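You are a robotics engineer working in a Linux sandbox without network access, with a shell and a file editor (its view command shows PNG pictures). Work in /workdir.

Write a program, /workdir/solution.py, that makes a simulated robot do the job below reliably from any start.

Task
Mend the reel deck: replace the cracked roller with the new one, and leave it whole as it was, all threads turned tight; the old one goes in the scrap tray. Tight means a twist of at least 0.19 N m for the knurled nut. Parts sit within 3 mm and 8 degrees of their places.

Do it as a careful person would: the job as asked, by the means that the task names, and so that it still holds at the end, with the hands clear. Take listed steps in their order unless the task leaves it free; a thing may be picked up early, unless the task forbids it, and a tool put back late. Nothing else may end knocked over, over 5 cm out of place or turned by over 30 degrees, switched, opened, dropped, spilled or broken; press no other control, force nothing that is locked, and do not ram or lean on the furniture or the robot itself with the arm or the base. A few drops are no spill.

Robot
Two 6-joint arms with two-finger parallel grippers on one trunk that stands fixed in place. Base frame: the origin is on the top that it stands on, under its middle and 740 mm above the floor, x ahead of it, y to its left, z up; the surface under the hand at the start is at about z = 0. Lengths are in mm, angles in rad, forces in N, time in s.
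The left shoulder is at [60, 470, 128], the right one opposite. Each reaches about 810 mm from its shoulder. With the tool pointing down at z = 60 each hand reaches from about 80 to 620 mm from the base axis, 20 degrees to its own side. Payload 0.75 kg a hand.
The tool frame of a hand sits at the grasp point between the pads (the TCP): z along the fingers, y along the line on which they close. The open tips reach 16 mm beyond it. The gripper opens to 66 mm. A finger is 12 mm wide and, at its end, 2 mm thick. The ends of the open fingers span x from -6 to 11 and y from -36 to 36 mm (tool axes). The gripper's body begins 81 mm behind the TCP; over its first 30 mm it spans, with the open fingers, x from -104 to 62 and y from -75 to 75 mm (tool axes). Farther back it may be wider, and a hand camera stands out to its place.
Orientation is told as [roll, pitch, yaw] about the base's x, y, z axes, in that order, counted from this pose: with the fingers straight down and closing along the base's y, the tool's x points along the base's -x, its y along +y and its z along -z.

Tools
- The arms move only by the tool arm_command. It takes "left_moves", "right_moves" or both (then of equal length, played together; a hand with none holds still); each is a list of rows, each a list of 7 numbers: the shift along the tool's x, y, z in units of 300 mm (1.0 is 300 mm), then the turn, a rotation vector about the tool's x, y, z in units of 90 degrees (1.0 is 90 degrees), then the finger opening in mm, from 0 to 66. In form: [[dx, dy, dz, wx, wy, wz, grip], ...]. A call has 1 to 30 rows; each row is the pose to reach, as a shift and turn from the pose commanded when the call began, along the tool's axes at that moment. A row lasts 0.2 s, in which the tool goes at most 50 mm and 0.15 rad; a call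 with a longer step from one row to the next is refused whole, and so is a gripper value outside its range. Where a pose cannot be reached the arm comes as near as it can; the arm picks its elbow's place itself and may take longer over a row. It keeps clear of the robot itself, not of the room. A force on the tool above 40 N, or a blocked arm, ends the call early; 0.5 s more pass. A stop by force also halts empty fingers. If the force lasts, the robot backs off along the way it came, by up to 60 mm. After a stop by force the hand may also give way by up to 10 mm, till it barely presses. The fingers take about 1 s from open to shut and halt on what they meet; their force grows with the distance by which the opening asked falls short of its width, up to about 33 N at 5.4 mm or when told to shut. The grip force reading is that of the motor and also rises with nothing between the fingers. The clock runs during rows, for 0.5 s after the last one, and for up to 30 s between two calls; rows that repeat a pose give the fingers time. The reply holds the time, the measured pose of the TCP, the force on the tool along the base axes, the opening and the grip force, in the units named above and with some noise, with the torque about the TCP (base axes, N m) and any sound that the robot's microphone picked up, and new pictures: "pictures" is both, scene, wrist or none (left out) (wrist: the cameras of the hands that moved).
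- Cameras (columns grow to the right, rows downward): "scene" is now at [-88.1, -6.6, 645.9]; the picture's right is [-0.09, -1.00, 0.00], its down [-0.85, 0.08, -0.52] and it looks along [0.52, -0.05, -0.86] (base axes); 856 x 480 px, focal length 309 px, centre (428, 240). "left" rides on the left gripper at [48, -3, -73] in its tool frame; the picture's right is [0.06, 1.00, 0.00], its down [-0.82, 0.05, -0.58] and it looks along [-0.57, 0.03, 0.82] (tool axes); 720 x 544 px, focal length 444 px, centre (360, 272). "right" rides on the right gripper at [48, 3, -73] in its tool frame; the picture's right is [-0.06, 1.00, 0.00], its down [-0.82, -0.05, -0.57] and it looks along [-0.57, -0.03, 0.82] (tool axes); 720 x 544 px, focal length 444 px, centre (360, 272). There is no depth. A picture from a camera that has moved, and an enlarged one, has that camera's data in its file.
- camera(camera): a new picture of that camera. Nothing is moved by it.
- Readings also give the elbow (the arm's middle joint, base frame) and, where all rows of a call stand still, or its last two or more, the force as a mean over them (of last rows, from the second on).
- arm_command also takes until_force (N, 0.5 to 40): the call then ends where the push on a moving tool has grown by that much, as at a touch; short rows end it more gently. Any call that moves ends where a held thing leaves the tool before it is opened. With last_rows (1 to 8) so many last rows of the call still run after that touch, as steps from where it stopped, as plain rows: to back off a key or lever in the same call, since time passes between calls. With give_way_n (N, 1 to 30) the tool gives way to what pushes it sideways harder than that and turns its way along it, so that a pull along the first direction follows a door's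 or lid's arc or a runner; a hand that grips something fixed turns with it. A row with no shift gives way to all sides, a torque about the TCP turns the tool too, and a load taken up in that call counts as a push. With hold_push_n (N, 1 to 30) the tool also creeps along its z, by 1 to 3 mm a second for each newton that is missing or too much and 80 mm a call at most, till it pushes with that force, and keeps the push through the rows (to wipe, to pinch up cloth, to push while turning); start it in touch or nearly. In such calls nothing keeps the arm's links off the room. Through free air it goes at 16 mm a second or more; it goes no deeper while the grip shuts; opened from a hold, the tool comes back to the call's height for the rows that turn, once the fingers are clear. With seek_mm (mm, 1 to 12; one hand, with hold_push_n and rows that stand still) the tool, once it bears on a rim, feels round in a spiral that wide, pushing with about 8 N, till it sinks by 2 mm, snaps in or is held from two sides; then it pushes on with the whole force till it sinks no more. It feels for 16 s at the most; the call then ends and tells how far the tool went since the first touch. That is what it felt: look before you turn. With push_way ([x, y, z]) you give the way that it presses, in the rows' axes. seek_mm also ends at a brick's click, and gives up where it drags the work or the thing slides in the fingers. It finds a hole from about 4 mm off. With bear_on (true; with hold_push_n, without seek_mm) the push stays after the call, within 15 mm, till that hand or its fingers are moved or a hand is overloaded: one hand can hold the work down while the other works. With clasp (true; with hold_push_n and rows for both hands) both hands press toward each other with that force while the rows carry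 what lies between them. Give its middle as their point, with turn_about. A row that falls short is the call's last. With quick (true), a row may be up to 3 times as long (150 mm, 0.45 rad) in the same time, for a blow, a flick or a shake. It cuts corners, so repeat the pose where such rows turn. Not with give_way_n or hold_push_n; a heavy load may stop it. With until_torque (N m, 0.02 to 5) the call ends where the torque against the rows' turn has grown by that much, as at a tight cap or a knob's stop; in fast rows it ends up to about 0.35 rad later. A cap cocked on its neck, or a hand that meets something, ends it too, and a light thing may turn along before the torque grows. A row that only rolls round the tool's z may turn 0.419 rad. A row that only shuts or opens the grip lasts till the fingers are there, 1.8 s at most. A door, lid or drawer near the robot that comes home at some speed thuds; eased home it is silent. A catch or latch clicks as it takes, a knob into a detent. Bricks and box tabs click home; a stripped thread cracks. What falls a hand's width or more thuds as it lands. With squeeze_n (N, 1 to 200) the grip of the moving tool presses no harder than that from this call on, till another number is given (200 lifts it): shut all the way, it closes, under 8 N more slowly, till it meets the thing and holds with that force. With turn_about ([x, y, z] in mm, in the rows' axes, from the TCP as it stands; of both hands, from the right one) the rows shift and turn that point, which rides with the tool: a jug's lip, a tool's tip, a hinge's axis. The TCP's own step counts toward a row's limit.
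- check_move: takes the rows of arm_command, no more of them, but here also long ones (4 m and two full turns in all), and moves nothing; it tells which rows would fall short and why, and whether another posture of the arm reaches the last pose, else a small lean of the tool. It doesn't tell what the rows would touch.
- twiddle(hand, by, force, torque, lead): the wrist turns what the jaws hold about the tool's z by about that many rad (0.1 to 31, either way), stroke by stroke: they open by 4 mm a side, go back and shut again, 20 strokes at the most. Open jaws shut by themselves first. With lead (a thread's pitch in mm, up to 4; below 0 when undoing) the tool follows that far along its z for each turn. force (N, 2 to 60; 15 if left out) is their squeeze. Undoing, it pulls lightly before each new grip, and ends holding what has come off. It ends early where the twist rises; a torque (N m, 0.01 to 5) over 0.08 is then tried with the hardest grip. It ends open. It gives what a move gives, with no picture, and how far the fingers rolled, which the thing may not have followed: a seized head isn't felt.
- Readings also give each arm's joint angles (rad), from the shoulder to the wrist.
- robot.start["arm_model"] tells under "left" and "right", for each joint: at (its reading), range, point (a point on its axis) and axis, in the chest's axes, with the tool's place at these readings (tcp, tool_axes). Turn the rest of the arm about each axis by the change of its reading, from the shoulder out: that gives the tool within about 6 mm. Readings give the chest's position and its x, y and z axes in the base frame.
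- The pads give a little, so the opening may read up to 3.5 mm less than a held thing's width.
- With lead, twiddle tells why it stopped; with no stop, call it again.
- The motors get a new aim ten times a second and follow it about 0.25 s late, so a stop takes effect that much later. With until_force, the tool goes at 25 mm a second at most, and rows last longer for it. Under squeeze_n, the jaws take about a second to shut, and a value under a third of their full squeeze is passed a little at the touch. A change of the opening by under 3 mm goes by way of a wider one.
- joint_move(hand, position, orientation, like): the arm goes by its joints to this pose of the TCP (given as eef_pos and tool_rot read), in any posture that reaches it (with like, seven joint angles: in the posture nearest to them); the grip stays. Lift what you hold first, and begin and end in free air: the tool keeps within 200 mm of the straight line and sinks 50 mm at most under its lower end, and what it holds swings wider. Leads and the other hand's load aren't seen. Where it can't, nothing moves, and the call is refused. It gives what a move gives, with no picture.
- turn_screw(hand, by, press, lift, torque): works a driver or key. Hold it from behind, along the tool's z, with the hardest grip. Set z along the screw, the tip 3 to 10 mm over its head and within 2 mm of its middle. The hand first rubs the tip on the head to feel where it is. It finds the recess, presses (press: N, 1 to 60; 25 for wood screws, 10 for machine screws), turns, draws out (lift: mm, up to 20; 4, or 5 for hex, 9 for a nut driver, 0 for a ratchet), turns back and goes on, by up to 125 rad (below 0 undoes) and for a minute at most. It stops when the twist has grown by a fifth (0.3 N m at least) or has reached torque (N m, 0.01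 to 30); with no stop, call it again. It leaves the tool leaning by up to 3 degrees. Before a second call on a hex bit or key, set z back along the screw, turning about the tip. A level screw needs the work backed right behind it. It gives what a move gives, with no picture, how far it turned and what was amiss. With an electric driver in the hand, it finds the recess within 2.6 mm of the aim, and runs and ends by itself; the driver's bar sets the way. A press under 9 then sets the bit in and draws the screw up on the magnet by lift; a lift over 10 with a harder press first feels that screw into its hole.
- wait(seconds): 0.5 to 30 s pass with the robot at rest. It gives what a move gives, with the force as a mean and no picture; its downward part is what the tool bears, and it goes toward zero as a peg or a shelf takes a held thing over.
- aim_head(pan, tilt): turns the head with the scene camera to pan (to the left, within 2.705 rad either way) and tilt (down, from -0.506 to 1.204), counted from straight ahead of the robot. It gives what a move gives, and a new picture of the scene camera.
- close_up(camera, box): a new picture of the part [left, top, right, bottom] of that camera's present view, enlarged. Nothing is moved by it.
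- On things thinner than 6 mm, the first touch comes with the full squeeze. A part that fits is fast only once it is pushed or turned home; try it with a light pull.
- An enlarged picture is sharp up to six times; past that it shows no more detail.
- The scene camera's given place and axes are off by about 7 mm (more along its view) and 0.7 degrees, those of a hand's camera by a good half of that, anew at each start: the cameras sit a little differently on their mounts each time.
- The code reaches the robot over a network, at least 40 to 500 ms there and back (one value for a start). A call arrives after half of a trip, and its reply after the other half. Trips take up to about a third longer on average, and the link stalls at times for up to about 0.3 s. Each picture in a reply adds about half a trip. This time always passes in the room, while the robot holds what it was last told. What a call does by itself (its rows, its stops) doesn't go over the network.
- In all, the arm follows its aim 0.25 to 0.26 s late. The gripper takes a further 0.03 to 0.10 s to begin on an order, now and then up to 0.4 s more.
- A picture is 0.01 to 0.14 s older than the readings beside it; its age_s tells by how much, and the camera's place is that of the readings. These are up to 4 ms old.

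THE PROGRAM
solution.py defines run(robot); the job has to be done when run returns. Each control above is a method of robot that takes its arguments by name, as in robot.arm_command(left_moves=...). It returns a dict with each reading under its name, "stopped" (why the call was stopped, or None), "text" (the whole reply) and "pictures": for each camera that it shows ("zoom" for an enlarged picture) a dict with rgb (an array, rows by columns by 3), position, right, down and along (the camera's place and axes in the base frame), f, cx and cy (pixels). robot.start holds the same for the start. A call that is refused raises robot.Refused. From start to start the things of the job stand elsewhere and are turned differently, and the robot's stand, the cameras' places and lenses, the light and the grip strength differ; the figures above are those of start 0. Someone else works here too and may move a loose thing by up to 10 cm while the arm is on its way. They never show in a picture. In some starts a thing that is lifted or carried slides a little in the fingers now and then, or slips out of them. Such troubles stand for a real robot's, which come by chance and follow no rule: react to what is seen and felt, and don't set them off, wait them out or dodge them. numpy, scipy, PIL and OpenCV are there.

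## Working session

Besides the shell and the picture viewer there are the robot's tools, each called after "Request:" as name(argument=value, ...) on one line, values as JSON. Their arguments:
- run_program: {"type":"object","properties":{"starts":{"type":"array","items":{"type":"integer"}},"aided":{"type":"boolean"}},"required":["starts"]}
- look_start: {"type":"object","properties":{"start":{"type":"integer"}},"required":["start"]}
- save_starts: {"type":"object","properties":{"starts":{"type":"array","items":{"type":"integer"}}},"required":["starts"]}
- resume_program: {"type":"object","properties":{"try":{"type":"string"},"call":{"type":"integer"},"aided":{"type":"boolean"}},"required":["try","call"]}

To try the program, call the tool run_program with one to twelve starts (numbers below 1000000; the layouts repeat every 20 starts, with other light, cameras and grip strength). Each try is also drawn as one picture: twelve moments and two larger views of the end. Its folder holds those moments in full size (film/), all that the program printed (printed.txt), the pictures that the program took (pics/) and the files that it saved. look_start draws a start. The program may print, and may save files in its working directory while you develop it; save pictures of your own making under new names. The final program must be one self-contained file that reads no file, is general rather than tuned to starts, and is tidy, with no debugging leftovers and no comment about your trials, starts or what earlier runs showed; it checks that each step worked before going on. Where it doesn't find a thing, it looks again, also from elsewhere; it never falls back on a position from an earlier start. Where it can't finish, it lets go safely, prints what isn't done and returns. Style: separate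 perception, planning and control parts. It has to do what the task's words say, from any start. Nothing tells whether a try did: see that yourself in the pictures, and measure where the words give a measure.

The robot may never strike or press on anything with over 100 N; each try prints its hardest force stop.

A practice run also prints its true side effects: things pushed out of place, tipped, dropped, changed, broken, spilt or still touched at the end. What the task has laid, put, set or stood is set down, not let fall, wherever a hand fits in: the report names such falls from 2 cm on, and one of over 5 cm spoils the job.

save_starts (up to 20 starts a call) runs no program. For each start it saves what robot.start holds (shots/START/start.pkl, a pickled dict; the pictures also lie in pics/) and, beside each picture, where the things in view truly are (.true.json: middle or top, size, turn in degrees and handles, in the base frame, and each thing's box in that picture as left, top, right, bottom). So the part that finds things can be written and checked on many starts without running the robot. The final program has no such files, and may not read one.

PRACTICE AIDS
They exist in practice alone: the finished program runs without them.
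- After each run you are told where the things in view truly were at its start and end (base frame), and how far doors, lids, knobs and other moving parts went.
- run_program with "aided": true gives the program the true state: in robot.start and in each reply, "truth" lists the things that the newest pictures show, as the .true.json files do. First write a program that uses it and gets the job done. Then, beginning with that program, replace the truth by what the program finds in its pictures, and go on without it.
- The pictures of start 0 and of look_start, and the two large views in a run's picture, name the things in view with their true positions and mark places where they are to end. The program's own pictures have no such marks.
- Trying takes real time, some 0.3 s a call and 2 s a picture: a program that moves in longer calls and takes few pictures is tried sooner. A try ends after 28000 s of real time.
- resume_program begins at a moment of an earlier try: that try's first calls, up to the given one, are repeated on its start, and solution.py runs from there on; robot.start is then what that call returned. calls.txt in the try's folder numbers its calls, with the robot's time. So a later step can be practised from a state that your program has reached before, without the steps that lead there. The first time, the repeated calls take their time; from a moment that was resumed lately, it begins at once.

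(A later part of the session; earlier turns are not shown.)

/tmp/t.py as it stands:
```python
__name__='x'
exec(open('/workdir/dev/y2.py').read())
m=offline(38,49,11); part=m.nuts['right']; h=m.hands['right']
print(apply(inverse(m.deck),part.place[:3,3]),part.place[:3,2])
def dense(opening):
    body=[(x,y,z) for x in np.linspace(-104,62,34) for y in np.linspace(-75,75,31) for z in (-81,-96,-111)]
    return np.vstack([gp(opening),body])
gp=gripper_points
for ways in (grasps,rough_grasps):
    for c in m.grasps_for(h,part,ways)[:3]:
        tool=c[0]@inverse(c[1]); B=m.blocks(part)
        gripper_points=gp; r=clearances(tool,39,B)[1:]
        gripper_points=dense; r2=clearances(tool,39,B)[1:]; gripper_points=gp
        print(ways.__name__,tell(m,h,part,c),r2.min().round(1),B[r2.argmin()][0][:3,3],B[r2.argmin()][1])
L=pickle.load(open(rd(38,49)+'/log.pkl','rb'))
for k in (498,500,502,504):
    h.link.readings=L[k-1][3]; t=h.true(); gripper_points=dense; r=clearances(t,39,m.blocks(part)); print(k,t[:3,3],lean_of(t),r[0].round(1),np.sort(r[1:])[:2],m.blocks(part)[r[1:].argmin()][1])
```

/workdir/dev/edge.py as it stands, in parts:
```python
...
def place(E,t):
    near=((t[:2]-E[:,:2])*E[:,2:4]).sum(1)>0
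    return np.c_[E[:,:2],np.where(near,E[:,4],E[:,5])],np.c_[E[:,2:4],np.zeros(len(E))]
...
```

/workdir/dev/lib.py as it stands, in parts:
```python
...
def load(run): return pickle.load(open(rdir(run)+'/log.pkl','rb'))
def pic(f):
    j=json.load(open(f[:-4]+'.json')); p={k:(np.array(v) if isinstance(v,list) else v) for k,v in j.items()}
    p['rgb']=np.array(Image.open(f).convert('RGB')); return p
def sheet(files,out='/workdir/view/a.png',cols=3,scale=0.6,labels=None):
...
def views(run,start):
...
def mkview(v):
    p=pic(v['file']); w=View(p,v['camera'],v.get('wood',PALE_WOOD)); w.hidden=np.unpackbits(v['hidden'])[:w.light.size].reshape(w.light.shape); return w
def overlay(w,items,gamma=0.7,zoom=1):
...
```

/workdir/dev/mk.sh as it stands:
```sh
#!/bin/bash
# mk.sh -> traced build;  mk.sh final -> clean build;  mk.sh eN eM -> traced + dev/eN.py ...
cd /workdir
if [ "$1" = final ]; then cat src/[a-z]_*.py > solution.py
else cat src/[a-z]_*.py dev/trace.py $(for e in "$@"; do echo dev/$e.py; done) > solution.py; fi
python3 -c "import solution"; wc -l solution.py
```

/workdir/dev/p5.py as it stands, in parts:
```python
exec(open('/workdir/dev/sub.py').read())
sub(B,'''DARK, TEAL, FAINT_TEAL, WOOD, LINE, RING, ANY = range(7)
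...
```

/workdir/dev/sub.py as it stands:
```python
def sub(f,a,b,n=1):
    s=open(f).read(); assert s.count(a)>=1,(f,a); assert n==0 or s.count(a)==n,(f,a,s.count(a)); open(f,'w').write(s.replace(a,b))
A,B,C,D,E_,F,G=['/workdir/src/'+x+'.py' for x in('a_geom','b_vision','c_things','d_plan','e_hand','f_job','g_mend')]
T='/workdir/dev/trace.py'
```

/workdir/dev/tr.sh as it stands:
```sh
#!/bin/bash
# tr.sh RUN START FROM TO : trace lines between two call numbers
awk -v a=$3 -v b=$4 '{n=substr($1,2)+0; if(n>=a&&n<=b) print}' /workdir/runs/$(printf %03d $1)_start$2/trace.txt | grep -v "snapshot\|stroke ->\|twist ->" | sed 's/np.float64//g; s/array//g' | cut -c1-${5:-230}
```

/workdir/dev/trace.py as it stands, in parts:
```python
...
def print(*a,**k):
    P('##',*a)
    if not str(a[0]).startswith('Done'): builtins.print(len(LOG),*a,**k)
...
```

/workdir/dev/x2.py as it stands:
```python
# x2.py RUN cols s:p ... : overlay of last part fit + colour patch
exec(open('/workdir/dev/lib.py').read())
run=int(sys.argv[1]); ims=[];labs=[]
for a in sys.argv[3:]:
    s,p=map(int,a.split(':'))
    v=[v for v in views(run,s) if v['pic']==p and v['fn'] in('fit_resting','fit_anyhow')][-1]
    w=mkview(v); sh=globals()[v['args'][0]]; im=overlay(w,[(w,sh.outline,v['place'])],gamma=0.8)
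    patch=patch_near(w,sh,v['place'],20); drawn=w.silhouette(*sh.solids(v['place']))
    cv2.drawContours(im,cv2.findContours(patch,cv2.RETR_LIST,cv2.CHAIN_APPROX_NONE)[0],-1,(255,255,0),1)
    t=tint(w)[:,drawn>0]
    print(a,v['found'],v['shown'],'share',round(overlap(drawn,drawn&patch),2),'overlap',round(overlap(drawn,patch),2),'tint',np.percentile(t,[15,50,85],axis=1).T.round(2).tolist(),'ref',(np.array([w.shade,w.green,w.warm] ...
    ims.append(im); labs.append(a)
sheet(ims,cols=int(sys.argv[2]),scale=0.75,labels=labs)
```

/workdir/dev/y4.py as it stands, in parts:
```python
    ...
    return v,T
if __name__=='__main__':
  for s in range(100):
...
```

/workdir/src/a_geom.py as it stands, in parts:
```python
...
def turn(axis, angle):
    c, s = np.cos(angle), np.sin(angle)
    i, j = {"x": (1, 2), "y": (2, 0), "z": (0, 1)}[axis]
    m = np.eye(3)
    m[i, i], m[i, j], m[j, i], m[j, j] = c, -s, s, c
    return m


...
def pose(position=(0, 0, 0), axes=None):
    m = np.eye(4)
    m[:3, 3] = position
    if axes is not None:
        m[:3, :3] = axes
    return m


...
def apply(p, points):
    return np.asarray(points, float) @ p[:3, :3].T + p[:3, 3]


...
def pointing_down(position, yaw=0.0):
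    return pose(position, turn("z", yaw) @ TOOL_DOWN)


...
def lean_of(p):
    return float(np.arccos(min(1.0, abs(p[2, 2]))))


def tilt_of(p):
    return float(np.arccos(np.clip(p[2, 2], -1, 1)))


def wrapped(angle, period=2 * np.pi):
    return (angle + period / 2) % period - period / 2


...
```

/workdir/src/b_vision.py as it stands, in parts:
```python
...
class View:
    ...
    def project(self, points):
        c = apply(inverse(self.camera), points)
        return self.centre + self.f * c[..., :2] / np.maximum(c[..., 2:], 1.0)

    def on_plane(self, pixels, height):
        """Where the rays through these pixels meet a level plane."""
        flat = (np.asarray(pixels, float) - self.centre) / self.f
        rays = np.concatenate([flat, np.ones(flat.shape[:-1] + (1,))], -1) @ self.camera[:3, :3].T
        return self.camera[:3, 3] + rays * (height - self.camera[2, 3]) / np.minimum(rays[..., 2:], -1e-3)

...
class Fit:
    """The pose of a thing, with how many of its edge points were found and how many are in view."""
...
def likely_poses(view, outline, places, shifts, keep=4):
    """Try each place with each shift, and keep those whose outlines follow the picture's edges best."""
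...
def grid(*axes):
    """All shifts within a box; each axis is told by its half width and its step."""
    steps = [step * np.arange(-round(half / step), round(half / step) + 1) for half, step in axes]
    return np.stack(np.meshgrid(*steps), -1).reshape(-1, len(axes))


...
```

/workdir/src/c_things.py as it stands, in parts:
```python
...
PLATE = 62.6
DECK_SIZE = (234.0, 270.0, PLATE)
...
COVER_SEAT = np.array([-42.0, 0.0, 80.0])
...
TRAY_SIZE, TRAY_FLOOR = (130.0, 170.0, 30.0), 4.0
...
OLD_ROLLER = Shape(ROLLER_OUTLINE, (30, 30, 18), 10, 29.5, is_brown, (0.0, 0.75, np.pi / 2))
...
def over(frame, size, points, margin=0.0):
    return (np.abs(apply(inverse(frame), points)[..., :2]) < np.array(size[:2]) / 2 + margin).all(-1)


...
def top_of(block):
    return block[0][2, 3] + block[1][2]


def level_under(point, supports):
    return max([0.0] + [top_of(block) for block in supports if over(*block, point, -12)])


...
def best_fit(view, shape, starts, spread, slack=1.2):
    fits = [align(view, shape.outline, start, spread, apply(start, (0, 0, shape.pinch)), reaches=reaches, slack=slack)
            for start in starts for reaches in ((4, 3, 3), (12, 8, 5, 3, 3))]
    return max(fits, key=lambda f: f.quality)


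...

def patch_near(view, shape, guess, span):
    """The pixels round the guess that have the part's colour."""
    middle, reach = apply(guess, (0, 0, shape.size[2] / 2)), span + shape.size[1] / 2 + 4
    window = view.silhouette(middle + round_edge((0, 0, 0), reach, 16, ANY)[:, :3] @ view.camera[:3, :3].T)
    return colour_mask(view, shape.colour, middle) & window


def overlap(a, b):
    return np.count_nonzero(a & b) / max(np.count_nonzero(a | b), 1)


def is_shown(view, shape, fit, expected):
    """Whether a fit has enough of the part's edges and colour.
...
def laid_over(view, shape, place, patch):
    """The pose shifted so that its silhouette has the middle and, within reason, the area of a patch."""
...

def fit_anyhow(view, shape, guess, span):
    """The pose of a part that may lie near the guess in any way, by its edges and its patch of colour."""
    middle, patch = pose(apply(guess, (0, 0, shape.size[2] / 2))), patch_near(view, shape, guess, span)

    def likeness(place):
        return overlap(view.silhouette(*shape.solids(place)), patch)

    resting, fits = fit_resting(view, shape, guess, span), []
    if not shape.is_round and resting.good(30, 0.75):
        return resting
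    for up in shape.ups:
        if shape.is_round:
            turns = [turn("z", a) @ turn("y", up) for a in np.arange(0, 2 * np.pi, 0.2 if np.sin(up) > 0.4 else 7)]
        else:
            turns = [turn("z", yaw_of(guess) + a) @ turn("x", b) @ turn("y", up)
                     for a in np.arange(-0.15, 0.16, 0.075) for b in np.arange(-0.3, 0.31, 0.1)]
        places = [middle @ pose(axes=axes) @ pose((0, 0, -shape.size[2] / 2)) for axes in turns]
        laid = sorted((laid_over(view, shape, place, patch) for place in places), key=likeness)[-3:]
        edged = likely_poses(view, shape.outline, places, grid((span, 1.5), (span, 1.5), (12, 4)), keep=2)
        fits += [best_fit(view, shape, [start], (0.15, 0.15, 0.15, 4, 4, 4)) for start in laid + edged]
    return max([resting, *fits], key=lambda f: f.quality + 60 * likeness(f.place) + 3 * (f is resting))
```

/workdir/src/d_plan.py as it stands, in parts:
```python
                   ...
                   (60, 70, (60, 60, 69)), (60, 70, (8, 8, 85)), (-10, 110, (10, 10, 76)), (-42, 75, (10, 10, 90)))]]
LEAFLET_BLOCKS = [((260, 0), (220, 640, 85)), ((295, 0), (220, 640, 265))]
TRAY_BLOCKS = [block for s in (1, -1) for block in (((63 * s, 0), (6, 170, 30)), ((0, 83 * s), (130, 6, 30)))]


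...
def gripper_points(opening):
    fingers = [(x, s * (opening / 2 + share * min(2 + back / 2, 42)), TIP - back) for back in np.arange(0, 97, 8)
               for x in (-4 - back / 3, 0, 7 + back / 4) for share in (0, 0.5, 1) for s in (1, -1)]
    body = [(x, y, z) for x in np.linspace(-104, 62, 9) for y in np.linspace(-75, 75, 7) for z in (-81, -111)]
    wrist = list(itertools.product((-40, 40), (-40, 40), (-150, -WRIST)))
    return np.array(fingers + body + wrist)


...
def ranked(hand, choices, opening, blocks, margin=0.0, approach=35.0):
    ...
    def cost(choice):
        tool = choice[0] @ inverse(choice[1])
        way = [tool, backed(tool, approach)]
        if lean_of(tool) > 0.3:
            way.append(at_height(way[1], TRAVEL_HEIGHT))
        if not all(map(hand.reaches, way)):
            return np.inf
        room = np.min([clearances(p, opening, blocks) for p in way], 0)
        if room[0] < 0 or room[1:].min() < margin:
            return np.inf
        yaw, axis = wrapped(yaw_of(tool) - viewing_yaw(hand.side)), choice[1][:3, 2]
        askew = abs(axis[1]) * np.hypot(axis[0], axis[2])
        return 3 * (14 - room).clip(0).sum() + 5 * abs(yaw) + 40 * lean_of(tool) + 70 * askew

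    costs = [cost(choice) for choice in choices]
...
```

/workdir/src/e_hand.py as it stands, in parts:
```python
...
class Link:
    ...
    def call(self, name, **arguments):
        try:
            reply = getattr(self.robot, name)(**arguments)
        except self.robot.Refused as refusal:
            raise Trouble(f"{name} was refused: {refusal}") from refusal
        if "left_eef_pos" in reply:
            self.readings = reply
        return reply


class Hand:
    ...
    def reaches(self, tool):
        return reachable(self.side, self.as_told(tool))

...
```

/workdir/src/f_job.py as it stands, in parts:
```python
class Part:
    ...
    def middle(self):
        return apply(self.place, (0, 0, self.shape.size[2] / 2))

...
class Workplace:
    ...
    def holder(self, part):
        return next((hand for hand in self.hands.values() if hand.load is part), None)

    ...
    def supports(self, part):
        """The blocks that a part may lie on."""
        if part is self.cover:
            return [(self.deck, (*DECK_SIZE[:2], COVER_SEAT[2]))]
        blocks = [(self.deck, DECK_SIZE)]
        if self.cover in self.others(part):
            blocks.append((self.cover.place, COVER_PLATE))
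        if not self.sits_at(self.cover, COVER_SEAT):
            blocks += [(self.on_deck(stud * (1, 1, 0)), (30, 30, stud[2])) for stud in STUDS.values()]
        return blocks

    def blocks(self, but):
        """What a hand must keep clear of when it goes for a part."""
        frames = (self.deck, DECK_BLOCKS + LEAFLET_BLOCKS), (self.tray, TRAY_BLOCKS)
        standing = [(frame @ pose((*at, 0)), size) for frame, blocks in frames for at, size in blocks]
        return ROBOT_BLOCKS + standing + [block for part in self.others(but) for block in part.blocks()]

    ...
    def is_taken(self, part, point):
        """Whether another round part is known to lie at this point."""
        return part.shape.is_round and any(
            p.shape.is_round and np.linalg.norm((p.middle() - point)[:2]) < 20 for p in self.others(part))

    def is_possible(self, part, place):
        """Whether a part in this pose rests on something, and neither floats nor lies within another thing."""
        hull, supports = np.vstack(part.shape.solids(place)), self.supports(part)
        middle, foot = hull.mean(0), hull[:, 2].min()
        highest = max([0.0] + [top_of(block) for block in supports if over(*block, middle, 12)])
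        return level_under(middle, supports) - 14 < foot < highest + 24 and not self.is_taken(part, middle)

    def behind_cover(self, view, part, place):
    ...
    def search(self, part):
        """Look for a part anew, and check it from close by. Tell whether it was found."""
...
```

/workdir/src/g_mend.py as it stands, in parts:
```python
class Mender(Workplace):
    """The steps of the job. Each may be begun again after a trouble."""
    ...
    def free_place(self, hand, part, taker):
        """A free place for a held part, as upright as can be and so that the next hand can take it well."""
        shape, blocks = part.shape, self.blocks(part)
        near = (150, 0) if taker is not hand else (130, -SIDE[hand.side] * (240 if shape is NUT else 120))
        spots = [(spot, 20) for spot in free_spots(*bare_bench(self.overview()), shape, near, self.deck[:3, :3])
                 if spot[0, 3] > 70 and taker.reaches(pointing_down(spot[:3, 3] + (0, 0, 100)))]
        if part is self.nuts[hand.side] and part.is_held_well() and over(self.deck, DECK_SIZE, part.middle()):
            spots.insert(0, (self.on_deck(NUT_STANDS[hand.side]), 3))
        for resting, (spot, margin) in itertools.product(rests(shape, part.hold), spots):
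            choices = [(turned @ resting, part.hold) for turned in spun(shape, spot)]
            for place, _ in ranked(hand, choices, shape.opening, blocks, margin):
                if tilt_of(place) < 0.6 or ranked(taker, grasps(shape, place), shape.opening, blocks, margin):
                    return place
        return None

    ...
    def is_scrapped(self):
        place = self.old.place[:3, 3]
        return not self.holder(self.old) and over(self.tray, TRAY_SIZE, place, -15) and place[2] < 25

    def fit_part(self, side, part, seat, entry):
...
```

```bash
cd /workdir && f(){ dev/tr.sh 38 $1 $2 $3 200 | grep -v "so far"; }; f 50 256 290 | grep -E "sight|cand|##"; cat > /tmp/ed.py <<'EOF'
exec(open('/workdir/dev/sub.py').read())
sub(D,'''LEAFLET_BLOCKS = [((260, 0), (220, 640, 85)), ((295, 0), (220, 640, 265))]
''','''LEAFLET_BLOCKS = [((260, 0), (220, 640, 85)), ((295, 0), (220, 640, 265))]
BESIDE_BENCH = [((0, 760 * s), (1400, 400, 400)) for s in (1, -1)]
''')
sub(F,'''DECK_BLOCKS + LEAFLET_BLOCKS)''','''DECK_BLOCKS + LEAFLET_BLOCKS + BESIDE_BENCH)''')
sub(D,'''np.linspace(-104, 62, 9) for y in np.linspace(-75, 75, 7)''','''np.linspace(-104, 62, 12) for y in np.linspace(-75, 75, 11)''')
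sub(D,'''        return 3 * (14 - room).clip(0).sum() + 5 * abs(yaw) + 40 * lean_of(tool) + 70 * askew
''','''        return (3 + 6 * lean_of(tool)) * (14 - room).clip(0).sum() + 5 * abs(yaw) + 40 * lean_of(tool) + 70 * askew
''')
sub(G,'''        place = self.old.place[:3, 3]
        return not self.holder(self.old) and over(self.tray, TRAY_SIZE, place, -15) and place[2] < 25
''','''        middle = self.old.middle()
        return not self.holder(self.old) and over(self.tray, TRAY_SIZE, middle, -4) and middle[2] < 32
''')
sub(G,'''                 if spot[0, 3] > 70 and taker''','''                 if spot[0, 3] > 70 and abs(spot[1, 3]) < 440 and taker''')
EOF
python3 /tmp/ed.py; grep -n "spot\[0, 3\] > 70" src/g_mend.py | awk '{print length}'; python3 /tmp/t.py | head -4
```

```text
[256 t440] ## the cracked roller slipped out of the fingers; trying again
[261 t445]  candidates -> [([437., 424., 5.])]
[264 t451]  sight -> False 26/102 30/90 (2.3s) cracked roller at [113.61 404.73 5. ] tilt 0.0 | T [421.0, 411.0, 19.0] err [12.6 13.7 -5. ] yaw -7.0 tilt 90
[266 t455]  sight -> False 20/101 37/67 (2.1s) cracked roller at [113.61 404.73 5. ] tilt 0.0 | T [421.0, 411.0, 19.0] err [12.6 13.7 -5. ] yaw -7.0 tilt 90
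[273 t464]  candidates -> [([437., 424., 5.]), ([ 228., -118., 5.]), ([ 198., -107., 63.])]
[278 t476]  sight -> False 22/101 32/89 (2.2s) cracked roller at [113.61 404.73 5. ] tilt 0.0 | T [421.0, 411.0, 19.0] err [12.6 13.7 -5. ] yaw -7.0 tilt 90
[280 t480]  sight -> False 22/102 61/90 (2.5s) cracked roller at [113.61 404.73 5. ] tilt 0.0 | T [421.0, 411.0, 19.0] err [12.6 13.7 -5. ] yaw -7.0 tilt 90
[285 t492]  sight -> True 18/104 67/90 (2.7s) cracked roller at [ -99.24 -141.45 46. ] tilt 81.0 | T [421.0, 411.0, 19.0] err [-200.2 -523.6 28.4] yaw -7.0 tilt 90
[288 t498]   sight -> True 39/54 39/54 (2.5s) cracked roller at [ -98.8 -139.56 41.3 ] tilt 81.5 | T [421.0, 411.0, 19.0] err [-199.8 -521.7 23.6] yaw -7.0 tilt 90
[288 t498] ## the right hand cannot get at the cracked roller; trying again
[289 t503] ## neither hand can get at the cracked roller; trying again
126
[-271.68 -196.92   15.72] [0.89 0.45 0.01]
grasps right yaw -2.67 lean 0.85 side 0.00 axis [ 0.65  0.   -0.76] room 8.0 [18.67 52.73] 18.7 [390.07 -33.09  -0.  ] (234.0, 270.0, 62.6)
rough_grasps right yaw 0.47 lean 0.00 side -0.00 axis [-1.    0.   -0.01] room 11.9 [66.7  68.61] 66.7 [390.07 -33.09  -0.  ] (234.0, 270.0, 62.6)
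rough_grasps right yaw 2.04 lean 0.00 side -0.00 axis [-0.   -1.   -0.01] room 11.9 [74.12 89.88] 74.1 [  60. -470.    0.] (170, 170, 90)
```

```bash
cd /workdir && dev/tr.sh 38 50 262 286 60 | grep -o "pic[0-9]*" | tr '\n' ' '; P=$(dev/tr.sh 38 50 262 286 60 | grep -o "pic[0-9]*" | tr -d 'pic' | tr '\n' ' '); set -- $P; python3 dev/x2.py 38 2 50:$1 50:$2 50:$4 50:${@: -1}
```

```text
pic49 pic50 pic55 pic56 pic57 pic 50:49 30 90 share 0.72 overlap 0.45 tint [[-0.65, -0.52, -0.45], [-0.62, -0.23, -0.2], [0.23, 0.31, 0.42]] ref [ 5.1  -0.16  0.47]
50:50 37 67 share 0.47 overlap 0.22 tint [[-0.61, -0.49, -0.4], [-0.09, -0.08, -0.06], [0.07, 0.1, 0.12]] ref [ 5.12 -0.16  0.46]
50:56 61 90 share 0.12 overlap 0.05 tint [[-0.56, -0.44, -0.36], [-0.08, -0.06, -0.05], [0.06, 0.07, 0.1]] ref [ 5.09 -0.16  0.46]
50:57 67 90 share 0.97 overlap 0.57 tint [[-0.41, -0.33, -0.24], [-0.25, -0.18, -0.12], [0.2, 0.29, 0.38]] ref [ 4.9  -0.18  0.49]
```

View /workdir/view/a.png

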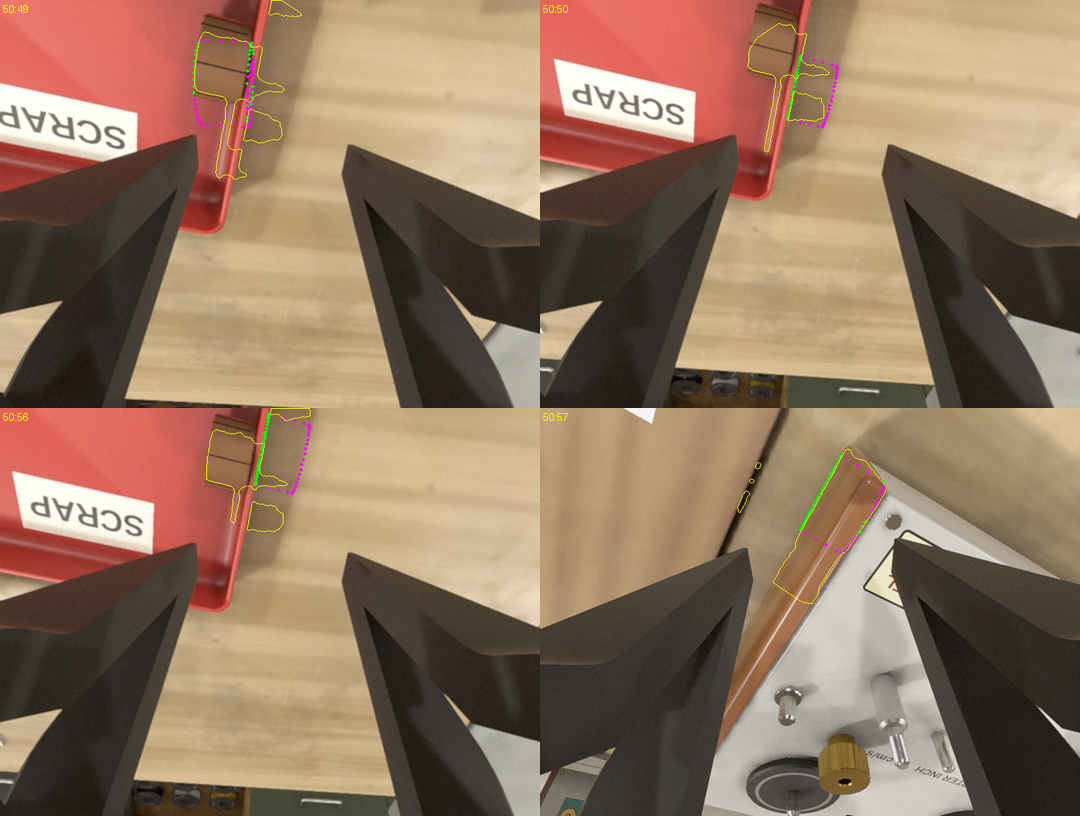

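```bash
cd /workdir && cat > dev/z4.py <<'EOF'
# misses: sight False with fit_anyhow although the true part is near the guess -> dev/miss.pkl
exec(open('/workdir/dev/lib.py').read())
import re
out=[]; n=0
for run in (28,38):
  for d in sorted(glob.glob(f'/workdir/runs/{run:03d}_start*')):
    s=int(d.split('start')[-1]); pic_=None
    for l in open(d+'/trace.txt'):
        m=re.search(r'look pic(\d+)',l)
        if m: pic_=int(m[1])
        m=re.search(r'sight -> (True|False) (\d+/\d+) (?:\(\S+\) )?(\d+/\d+)? ?(?:\(\S+\) )?(\w+ ?\w*) at .* err \[(.*?)\] yaw \S+ tilt (\d+)',l)
        if m and m[3]:
            e=np.array(m[5].split(),float); n+=1
            if m[1]=='False' and np.linalg.norm(e[:2])<40: out.append((run,s,pic_,'miss',m[4],e.round(),m[6],m[3]))
            if m[1]=='True' and np.linalg.norm(e[:2])>25: out.append((run,s,pic_,'false',m[4],e.round(),m[6],m[3]))
print(n); seen=collections.Counter() if 0 else {}
for o in out:
    k=o[:2]+o[3:5]; seen[k]=seen.get(k,0)+1
    if seen[k]<=2: print(*o)
print(seen); pickle.dump(out,open('/workdir/dev/miss.pkl','wb'))
EOF
python3 dev/z4.py
```

```text
595
28 41 117 miss left nut [5. 3. 0.] 61 19/37
28 41 118 miss left nut [-1.  5. 30.] 61 43/83
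38 48 50 false cracked roller [42. 23.  1.] 0 79/102
38 50 49 miss cracked roller [13. 14. -5.] 90 30/90
38 50 50 miss cracked roller [13. 14. -5.] 90 37/67
38 50 57 false cracked roller [-200. -524.   28.] 90 67/90
38 50 58 false cracked roller [-200. -522.   24.] 90 39/54
{(28, 41, 'miss', 'left nut'): 2, (38, 48, 'false', 'cracked roller'): 1, (38, 50, 'miss', 'cracked roller'): 75, (38, 50, 'false', 'cracked roller'): 6}
```

```bash
cd /workdir && cat > dev/z5.py <<'EOF'
exec(open('/workdir/dev/lib.py').read())
import time
def core(patch):
    thick=cv2.distanceTransform(patch,cv2.DIST_L2,5)
    r=0.6*thick.max()
    return patch&(cv2.distanceTransform((thick<r).astype(np.uint8),cv2.DIST_L2,5)<=1.4*r)
src=open('/workdir/src/c_things.py').read(); src=src[src.index('def fit_anyhow'):]
def variant(extra,clean):
    g=dict(globals()); exec(src.replace('patch_near(view, shape, guess, span)',('core(%s)' if clean else '%s')%f'patch_near(view, shape, guess, span+{extra})'),g); return g['fit_anyhow']
if __name__=='__main__':
  M=[o for o in pickle.load(open('/workdir/dev/miss.pkl','rb')) if o[1]==50 and o[3]=='miss'][::7]
  V={v['pic']:v for v in views(38,50) if v['fn']=='fit_anyhow'}
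  F={k:variant(*k) for k in ((10,0),(0,1),(10,1))}
  for o in M:
    v=V[o[2]]; w=mkview(v); sh=globals()[v['args'][0]]; line=f'{o[2]} {o[5]}'
    for k,f in F.items():
        r=f(w,sh,*v['args'][1:]); line+=f" | {k} {r.found}/{r.shown} {is_shown(w,sh,r,False)} {apply(r.place,(0,0,9)).round()} {tilt_of(r.place):.1f}"
    print(line)
EOF
timeout 550 python3 dev/z5.py
```

```text
49 [13. 14. -5.] | (10, 0) 34/63 False [451. 424.   2.] 1.6 | (0, 1) 29/101 False [424. 406.   2.] 0.1 | (10, 1) 29/90 False [425. 406.   2.] 1.4
66 [13. 14. -5.] | (10, 0) 36/65 False [455. 423.  10.] 1.6 | (0, 1) 14/90 False [425. 407.   6.] 1.6 | (10, 1) 23/102 False [424. 403.  -7.] 0.0
89 [13. 14. -5.] | (10, 0) 35/65 False [456. 424.   6.] 1.5 | (0, 1) 27/97 False [426. 406.   1.] 0.8 | (10, 1) 28/102 False [426. 403. -12.] 0.0
111 [13. 14. -5.] | (10, 0) 61/90 False [443. 425.   6.] 1.6 | (0, 1) 25/90 False [421. 403.   6.] 1.5 | (10, 1) 26/90 False [421. 403.   6.] 1.7
137 [13. 14. -5.] | (10, 0) 37/67 False [456. 423.   6.] 1.5 | (0, 1) 24/90 False [424. 407.   4.] 1.7 | (10, 1) 14/66 False [426. 407.   5.] 1.4
156 [13. 14. -5.] | (10, 0) 61/90 False [418. 428.  10.] 1.6 | (0, 1) 25/90 False [423. 408.   2.] 1.4 | (10, 1) 28/90 False [421. 403.   6.] 1.7
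178 [13. 14. -5.] | (10, 0) 25/89 False [424. 407.   5.] 0.8 | (0, 1) 25/89 False [424. 407.   5.] 0.8 | (10, 1) 30/102 False [426. 403. -13.] 0.0
197 [13. 14. -5.] | (10, 0) 34/63 False [451. 424.   2.] 1.6 | (0, 1) 13/50 False [425. 408.   4.] 1.8 | (10, 1) 28/102 False [423. 404.  -6.] 0.0
220 [13. 14. -5.] | (10, 0) 31/90 False [424. 407.   7.] 0.8 | (0, 1) 31/90 False [424. 407.   7.] 0.8 | (10, 1) 31/90 False [424. 407.   7.] 0.8
236 [13. 14. -5.] | (10, 0) 61/90 False [418. 428.  10.] 1.6 | (0, 1) 14/50 False [426. 407.   4.] 1.4 | (10, 1) 25/90 False [422. 403.   2.] 1.7
256 [13. 14. -5.] | (10, 0) 61/90 False [418. 428.   6.] 1.6 | (0, 1) 27/100 False [425. 405.   3.] 0.2 | (10, 1) 26/90 False [427. 405.  -1.] 0.8
```

```bash
cd /workdir && cat > /tmp/t.py <<'EOF'
__name__='x'
exec(open('/workdir/dev/z5.py').read())
V={v['pic']:v for v in views(38,50) if v['fn']=='fit_anyhow'}
ims=[]
for p in (49,111,156):
    v=V[p]; w=mkview(v); sh=OLD_ROLLER
    best=None
    for z in range(-20,21,5):
      for a in np.arange(0,np.pi,0.1):
        mid=w.on_plane(w.project(np.array([424.,406,5])),19+z)
        place=pose(mid,turn('z',a)@turn('y',np.pi/2))@pose((0,0,-9))
        if abs(wrapped(a-np.pi/2,np.pi))<0.4:
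            f=best_fit(w,sh,[place],(0.15,0.15,0.15,4,4,4))
            if best is None or f.quality>best.quality: best=f
    print(p,best.found,best.shown,apply(best.place,(0,0,9)),tilt_of(best.place))
    o=overlay(w,[(w,sh.outline,best.place)],zoom=2,gamma=0.8); pt=cv2.resize(core(patch_near(w,sh,v['args'][1],30)),None,fx=2,fy=2)
    cv2.drawContours(o,cv2.findContours(pt,cv2.RETR_LIST,cv2.CHAIN_APPROX_NONE)[0],-1,(255,255,0),1); ims.append(o[:380,420:820])
sheet(ims,cols=3,scale=1)
EOF
python3 /tmp/t.py
```

```text
49 76 90 [417.62 408.86  35.87] 1.546417331430623
111 70 90 [419.18 405.43  18.03] 1.5696964191225746
156 76 90 [417.89 408.85  39.15] 1.5485542263214847
```

View /workdir/view/a.png

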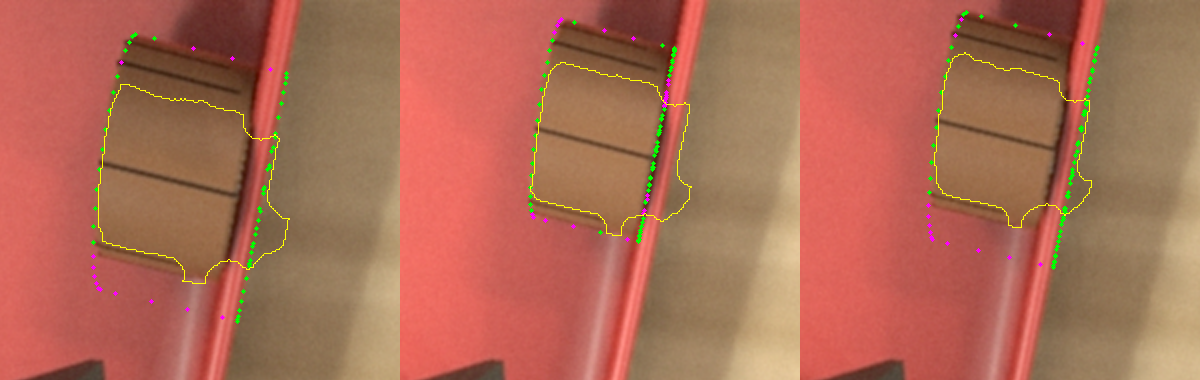

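```bash
cd /workdir && cat > dev/z6.py <<'EOF'
__name__='x'
exec(open('/workdir/dev/z5.py').read())
s2=src.replace('patch_near(view, shape, guess, span)','core(patch_near(view, shape, guess, span))').replace('''key=likeness)[-3:]
''','''key=likeness)
        laid = laid[-2:] + likely_poses(view, shape.outline, laid, grid((6, 1), (6, 1), (12, 4)), keep=2)
''')
g=dict(globals()); exec(s2,g); new=g['fit_anyhow']
if sys.argv[1]=='a':
  M=[o for o in pickle.load(open('/workdir/dev/miss.pkl','rb')) if o[1]==50 and o[3]=='miss'][::5]
  V={v['pic']:v for v in views(38,50) if v['fn']=='fit_anyhow'}
  for o in M:
    v=V[o[2]]; w=mkview(v); sh=globals()[v['args'][0]]; t=time.time()
    r=new(w,sh,*v['args'][1:]); print(o[2],f"{r.found}/{r.shown} {is_shown(w,sh,r,False)} {apply(r.place,(0,0,9)).round()} {tilt_of(r.place):.1f} {time.time()-t:.1f}s")
else:
  n=0
  for s in map(int,sys.argv[2:]):
    for v in views(38,s):
      if v['fn']!='fit_anyhow' or 'zoom' in v['file'] or (tilt_of(v['place'])<0.3 and v['pic']%3): continue
      w=mkview(v); sh=globals()[v['args'][0]]; o=Fit(v['place'],v['found'],v['shown']); r=new(w,sh,*v['args'][1:]); n+=1
      mid=lambda f:apply(f.place,(0,0,sh.size[2]/2)); a,b=is_shown(w,sh,o,False),is_shown(w,sh,r,False)
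      dot=o.place[:3,2]@r.place[:3,2]; dot=abs(dot) if 'ROLLER' in v['args'][0] else dot
      if a!=b or (a and (np.linalg.norm(mid(o)-mid(r))>4 or dot<0.97)): print(s,v['pic'],v['args'][0],f"old {a} {o.found}/{o.shown} {tilt_of(o.place):.2f} new {b} {r.found}/{r.shown} {tilt_of(r.place):.2f} d",(mid(r)-mid(o)).round(),flush=True)
  print('compared',n)
EOF
timeout 550 python3 dev/z6.py a
```

```text
49 59/90 True [420. 405.  16.] 1.6 3.2s
62 63/87 True [419. 405.  16.] 1.6 3.1s
78 51/66 True [420. 406.  16.] 1.6 2.9s
90 73/91 True [420. 405.  16.] 1.6 2.9s
110 68/90 True [420. 405.  17.] 1.6 3.1s
125 61/87 True [419. 405.  16.] 1.6 3.1s
142 66/90 True [420. 405.  16.] 1.6 3.0s
156 71/91 True [419. 406.  17.] 1.6 3.3s
173 66/90 True [420. 405.  17.] 1.6 3.1s
185 71/91 True [420. 405.  16.] 1.6 3.4s
201 63/90 True [420. 405.  16.] 1.6 3.4s
217 57/66 True [419. 405.  16.] 1.6 3.6s
231 52/66 True [420. 406.  16.] 1.6 3.7s
240 68/87 True [420. 405.  16.] 1.6 3.1s
256 64/90 True [420. 405.  17.] 1.6 3.1s
```

```bash
cd /workdir && export OMP_NUM_THREADS=1 OPENBLAS_NUM_THREADS=1; (timeout 560 python3 dev/z6.py b 44 45 46 47 48 49 > /tmp/o1 2>&1 &); timeout 560 python3 dev/z6.py b 51 52 53 54 55 > /tmp/o2 2>&1; sleep 5; cat /tmp/o1 /tmp/o2
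```

```text
46 27 NUT old True 67/81 0.47 new True 78/85 0.00 d [-6. -0.  2.]
46 36 NUT old True 73/80 0.36 new True 81/85 0.01 d [-4. -2.  3.]
54 21 NUT old True 62/86 0.02 new True 85/126 3.13 d [-0. -0.  9.]
compared 59
```

```bash
cd /workdir && sleep 45; cat /tmp/o1; grep -A1 -E "look pic21 " runs/038_start54/trace.txt | cut -c1-200;  grep -A1 -E "look pic(27|36) " runs/038_start46/trace.txt | grep sight | cut -c1-200
```

```text
46 27 NUT old True 67/81 0.47 new True 78/85 0.00 d [-6. -0.  2.]
46 36 NUT old True 73/80 0.36 new True 81/85 0.01 d [-4. -2.  3.]
49 91 NUT old True 66/68 0.33 new True 56/59 0.01 d [-4. -2.  2.]
compared 65
[111 t202]   look pic21 tcp [ 18.13 66.49 143.32] Fz 6.2 deck 62/93 d[ 0.36 -0.52 0.33] 0.40deg
[111 t202]  sight -> True 62/86 62/86 (6.3s) left nut at [17.36 68.29 53.47] tilt 1.1 | T [337.0, 88.0, 74.0] err [ 0.4 0.1 -9. ] yaw 30.0 tilt 180
[222 t325]   sight -> True 73/86 67/81 (2.3s) right nut at [ 19.74 -68.41 61.93] tilt 27.1 | T [328.0, -49.0, 74.0] err [ 6.5 0.5 -1.8] yaw 147.0 tilt 0
[256 t387]   sight -> True 51/86 73/80 (4.8s) right nut at [ 17.3 -64.39 58.66] tilt 20.7 | T [328.0, -49.0, 74.0] err [ 5.7 2.8 -4.6] yaw 147.0 tilt 0
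```

```bash
cd /workdir && cat > /tmp/ed.py <<'EOF'
exec(open('/workdir/dev/sub.py').read())
sub(C,'''def overlap(a, b):''','''def core_of(patch):
    """A patch without what is much thinner than its thickest piece."""
    thickness = cv2.distanceTransform(patch, cv2.DIST_L2, 5)
    radius = 0.6 * thickness.max()
    return patch & (cv2.distanceTransform((thickness < radius).astype(np.uint8), cv2.DIST_L2, 5) <= 1.4 * radius)


def overlap(a, b):''')
sub(C,'''shape.size[2] / 2))), patch_near(view, shape, guess, span)''','''shape.size[2] / 2))), core_of(patch_near(view, shape, guess, span))''')
sub(C,'''        laid = sorted((laid_over(view, shape, place, patch) for place in places), key=likeness)[-3:]
        edged = likely_poses(view, shape.outline, places, grid((span, 1.5), (span, 1.5), (12, 4)), keep=2)
        fits += [best_fit(view, shape, [start], (0.15, 0.15, 0.15, 4, 4, 4)) for start in laid + edged]
''','''        laid = sorted((laid_over(view, shape, place, patch) for place in places), key=likeness)
        starts = [*laid[-2:], *likely_poses(view, shape.outline, laid, grid((6, 1), (6, 1), (12, 4)), keep=2),
                  *likely_poses(view, shape.outline, places, grid((span, 1.5), (span, 1.5), (12, 4)), keep=2)]
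        fits += [best_fit(view, shape, [start], (0.15, 0.15, 0.15, 4, 4, 4)) for start in starts]
''')
sub(F,'''        highest = max([0.0] + [top_of(block) for block in supports if over(*block, middle, 12)])
        return level_under(middle, supports) - 14 < foot < highest + 24 and not self.is_taken(part, middle)
''','''        lowest = level_under(middle, supports)
        levels = [lowest] + [top_of(block) for block in supports if over(*block, middle, 12) and top_of(block) > lowest]
        return any(-14 < foot - level < 24 for level in levels) and not self.is_taken(part, middle)
''')
sub(F,'''(*DECK_SIZE[:2], COVER_SEAT[2]))]''','''(*DECK_SIZE[:2], PLATE + 11))]''')
sub(G,'''                 if spot[0, 3] > 70 and abs(spot[1, 3]) < 440 and taker.reaches(pointing_down(spot[:3, 3] + (0, 0, 100)))]
''','''                 if spot[0, 3] > 70 and abs(spot[1, 3]) < 440
                 and taker.reaches(pointing_down(spot[:3, 3] + (0, 0, 100)))]
''')
EOF
python3 /tmp/ed.py; awk 'length>120 {print FILENAME": "FNR": "length}' src/*.py; grep -E "snapshot" runs/038_start50/trace.txt | sed -n 6,8p; grep -E "snapshot|##" runs/038_start51/trace.txt | sed -n 5,14p; grep -E "snapshot" runs/038_start49/trace.txt | sed -n 10p
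```

```text
[232 t402] snapshot 6 gather_nuts call 232
[257 t441] snapshot 7 trouble call 257
[289 t503] snapshot 8 trouble call 289
[106 t214] ## Done: take off the left nut.
[184 t384]   ## INJECT right nut [-22. -73. 140.]
[186 t387] ## the right nut slipped out of the fingers; trying again
[188 t391] snapshot 3 trouble call 188
[195 t405] snapshot 4 remove_nut call 195
[195 t405] ## Done: take off the right nut.
[224 t461] snapshot 5 remove_cover call 224
[224 t461] ## Done: take off the cover.
[280 t596] ## the right hand met something on its way; trying again
[282 t602] snapshot 6 trouble call 282
[439 t814] snapshot 10 trouble call 439
```

```bash
cd /workdir && python3 - <<'EOF'
import pickle
keys=[]
for s in (49,50,51):
    S=pickle.load(open(f'/workdir/shots/{s}/start.pkl','rb')); keys.append([float(x) for x in S['left_eef_pos']])
print(keys)
open('/workdir/dev/e24.py','w').write(f'''
_init24=Mender.__init__
def init24(m,robot):
    global DROPS
    if min(np.linalg.norm(np.subtract(k,robot.start['left_eef_pos'])) for k in {keys})>1.5:
        DROPS=[['new roller','left nut'],['new roller','cover'],['cover','right nut'],['new roller','cracked roller'],['new roller','right nut']]
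    _init24(m,robot)
Mender.__init__=init24
''')
EOF
cp -r src backup/src_039; dev/mk.sh e23 e20 e24
```

```text
[[283.2, 64.8, 289.5], [307.5, 177.0, 299.1], [343.3, 90.6, 266.3]]
1888 solution.py
```

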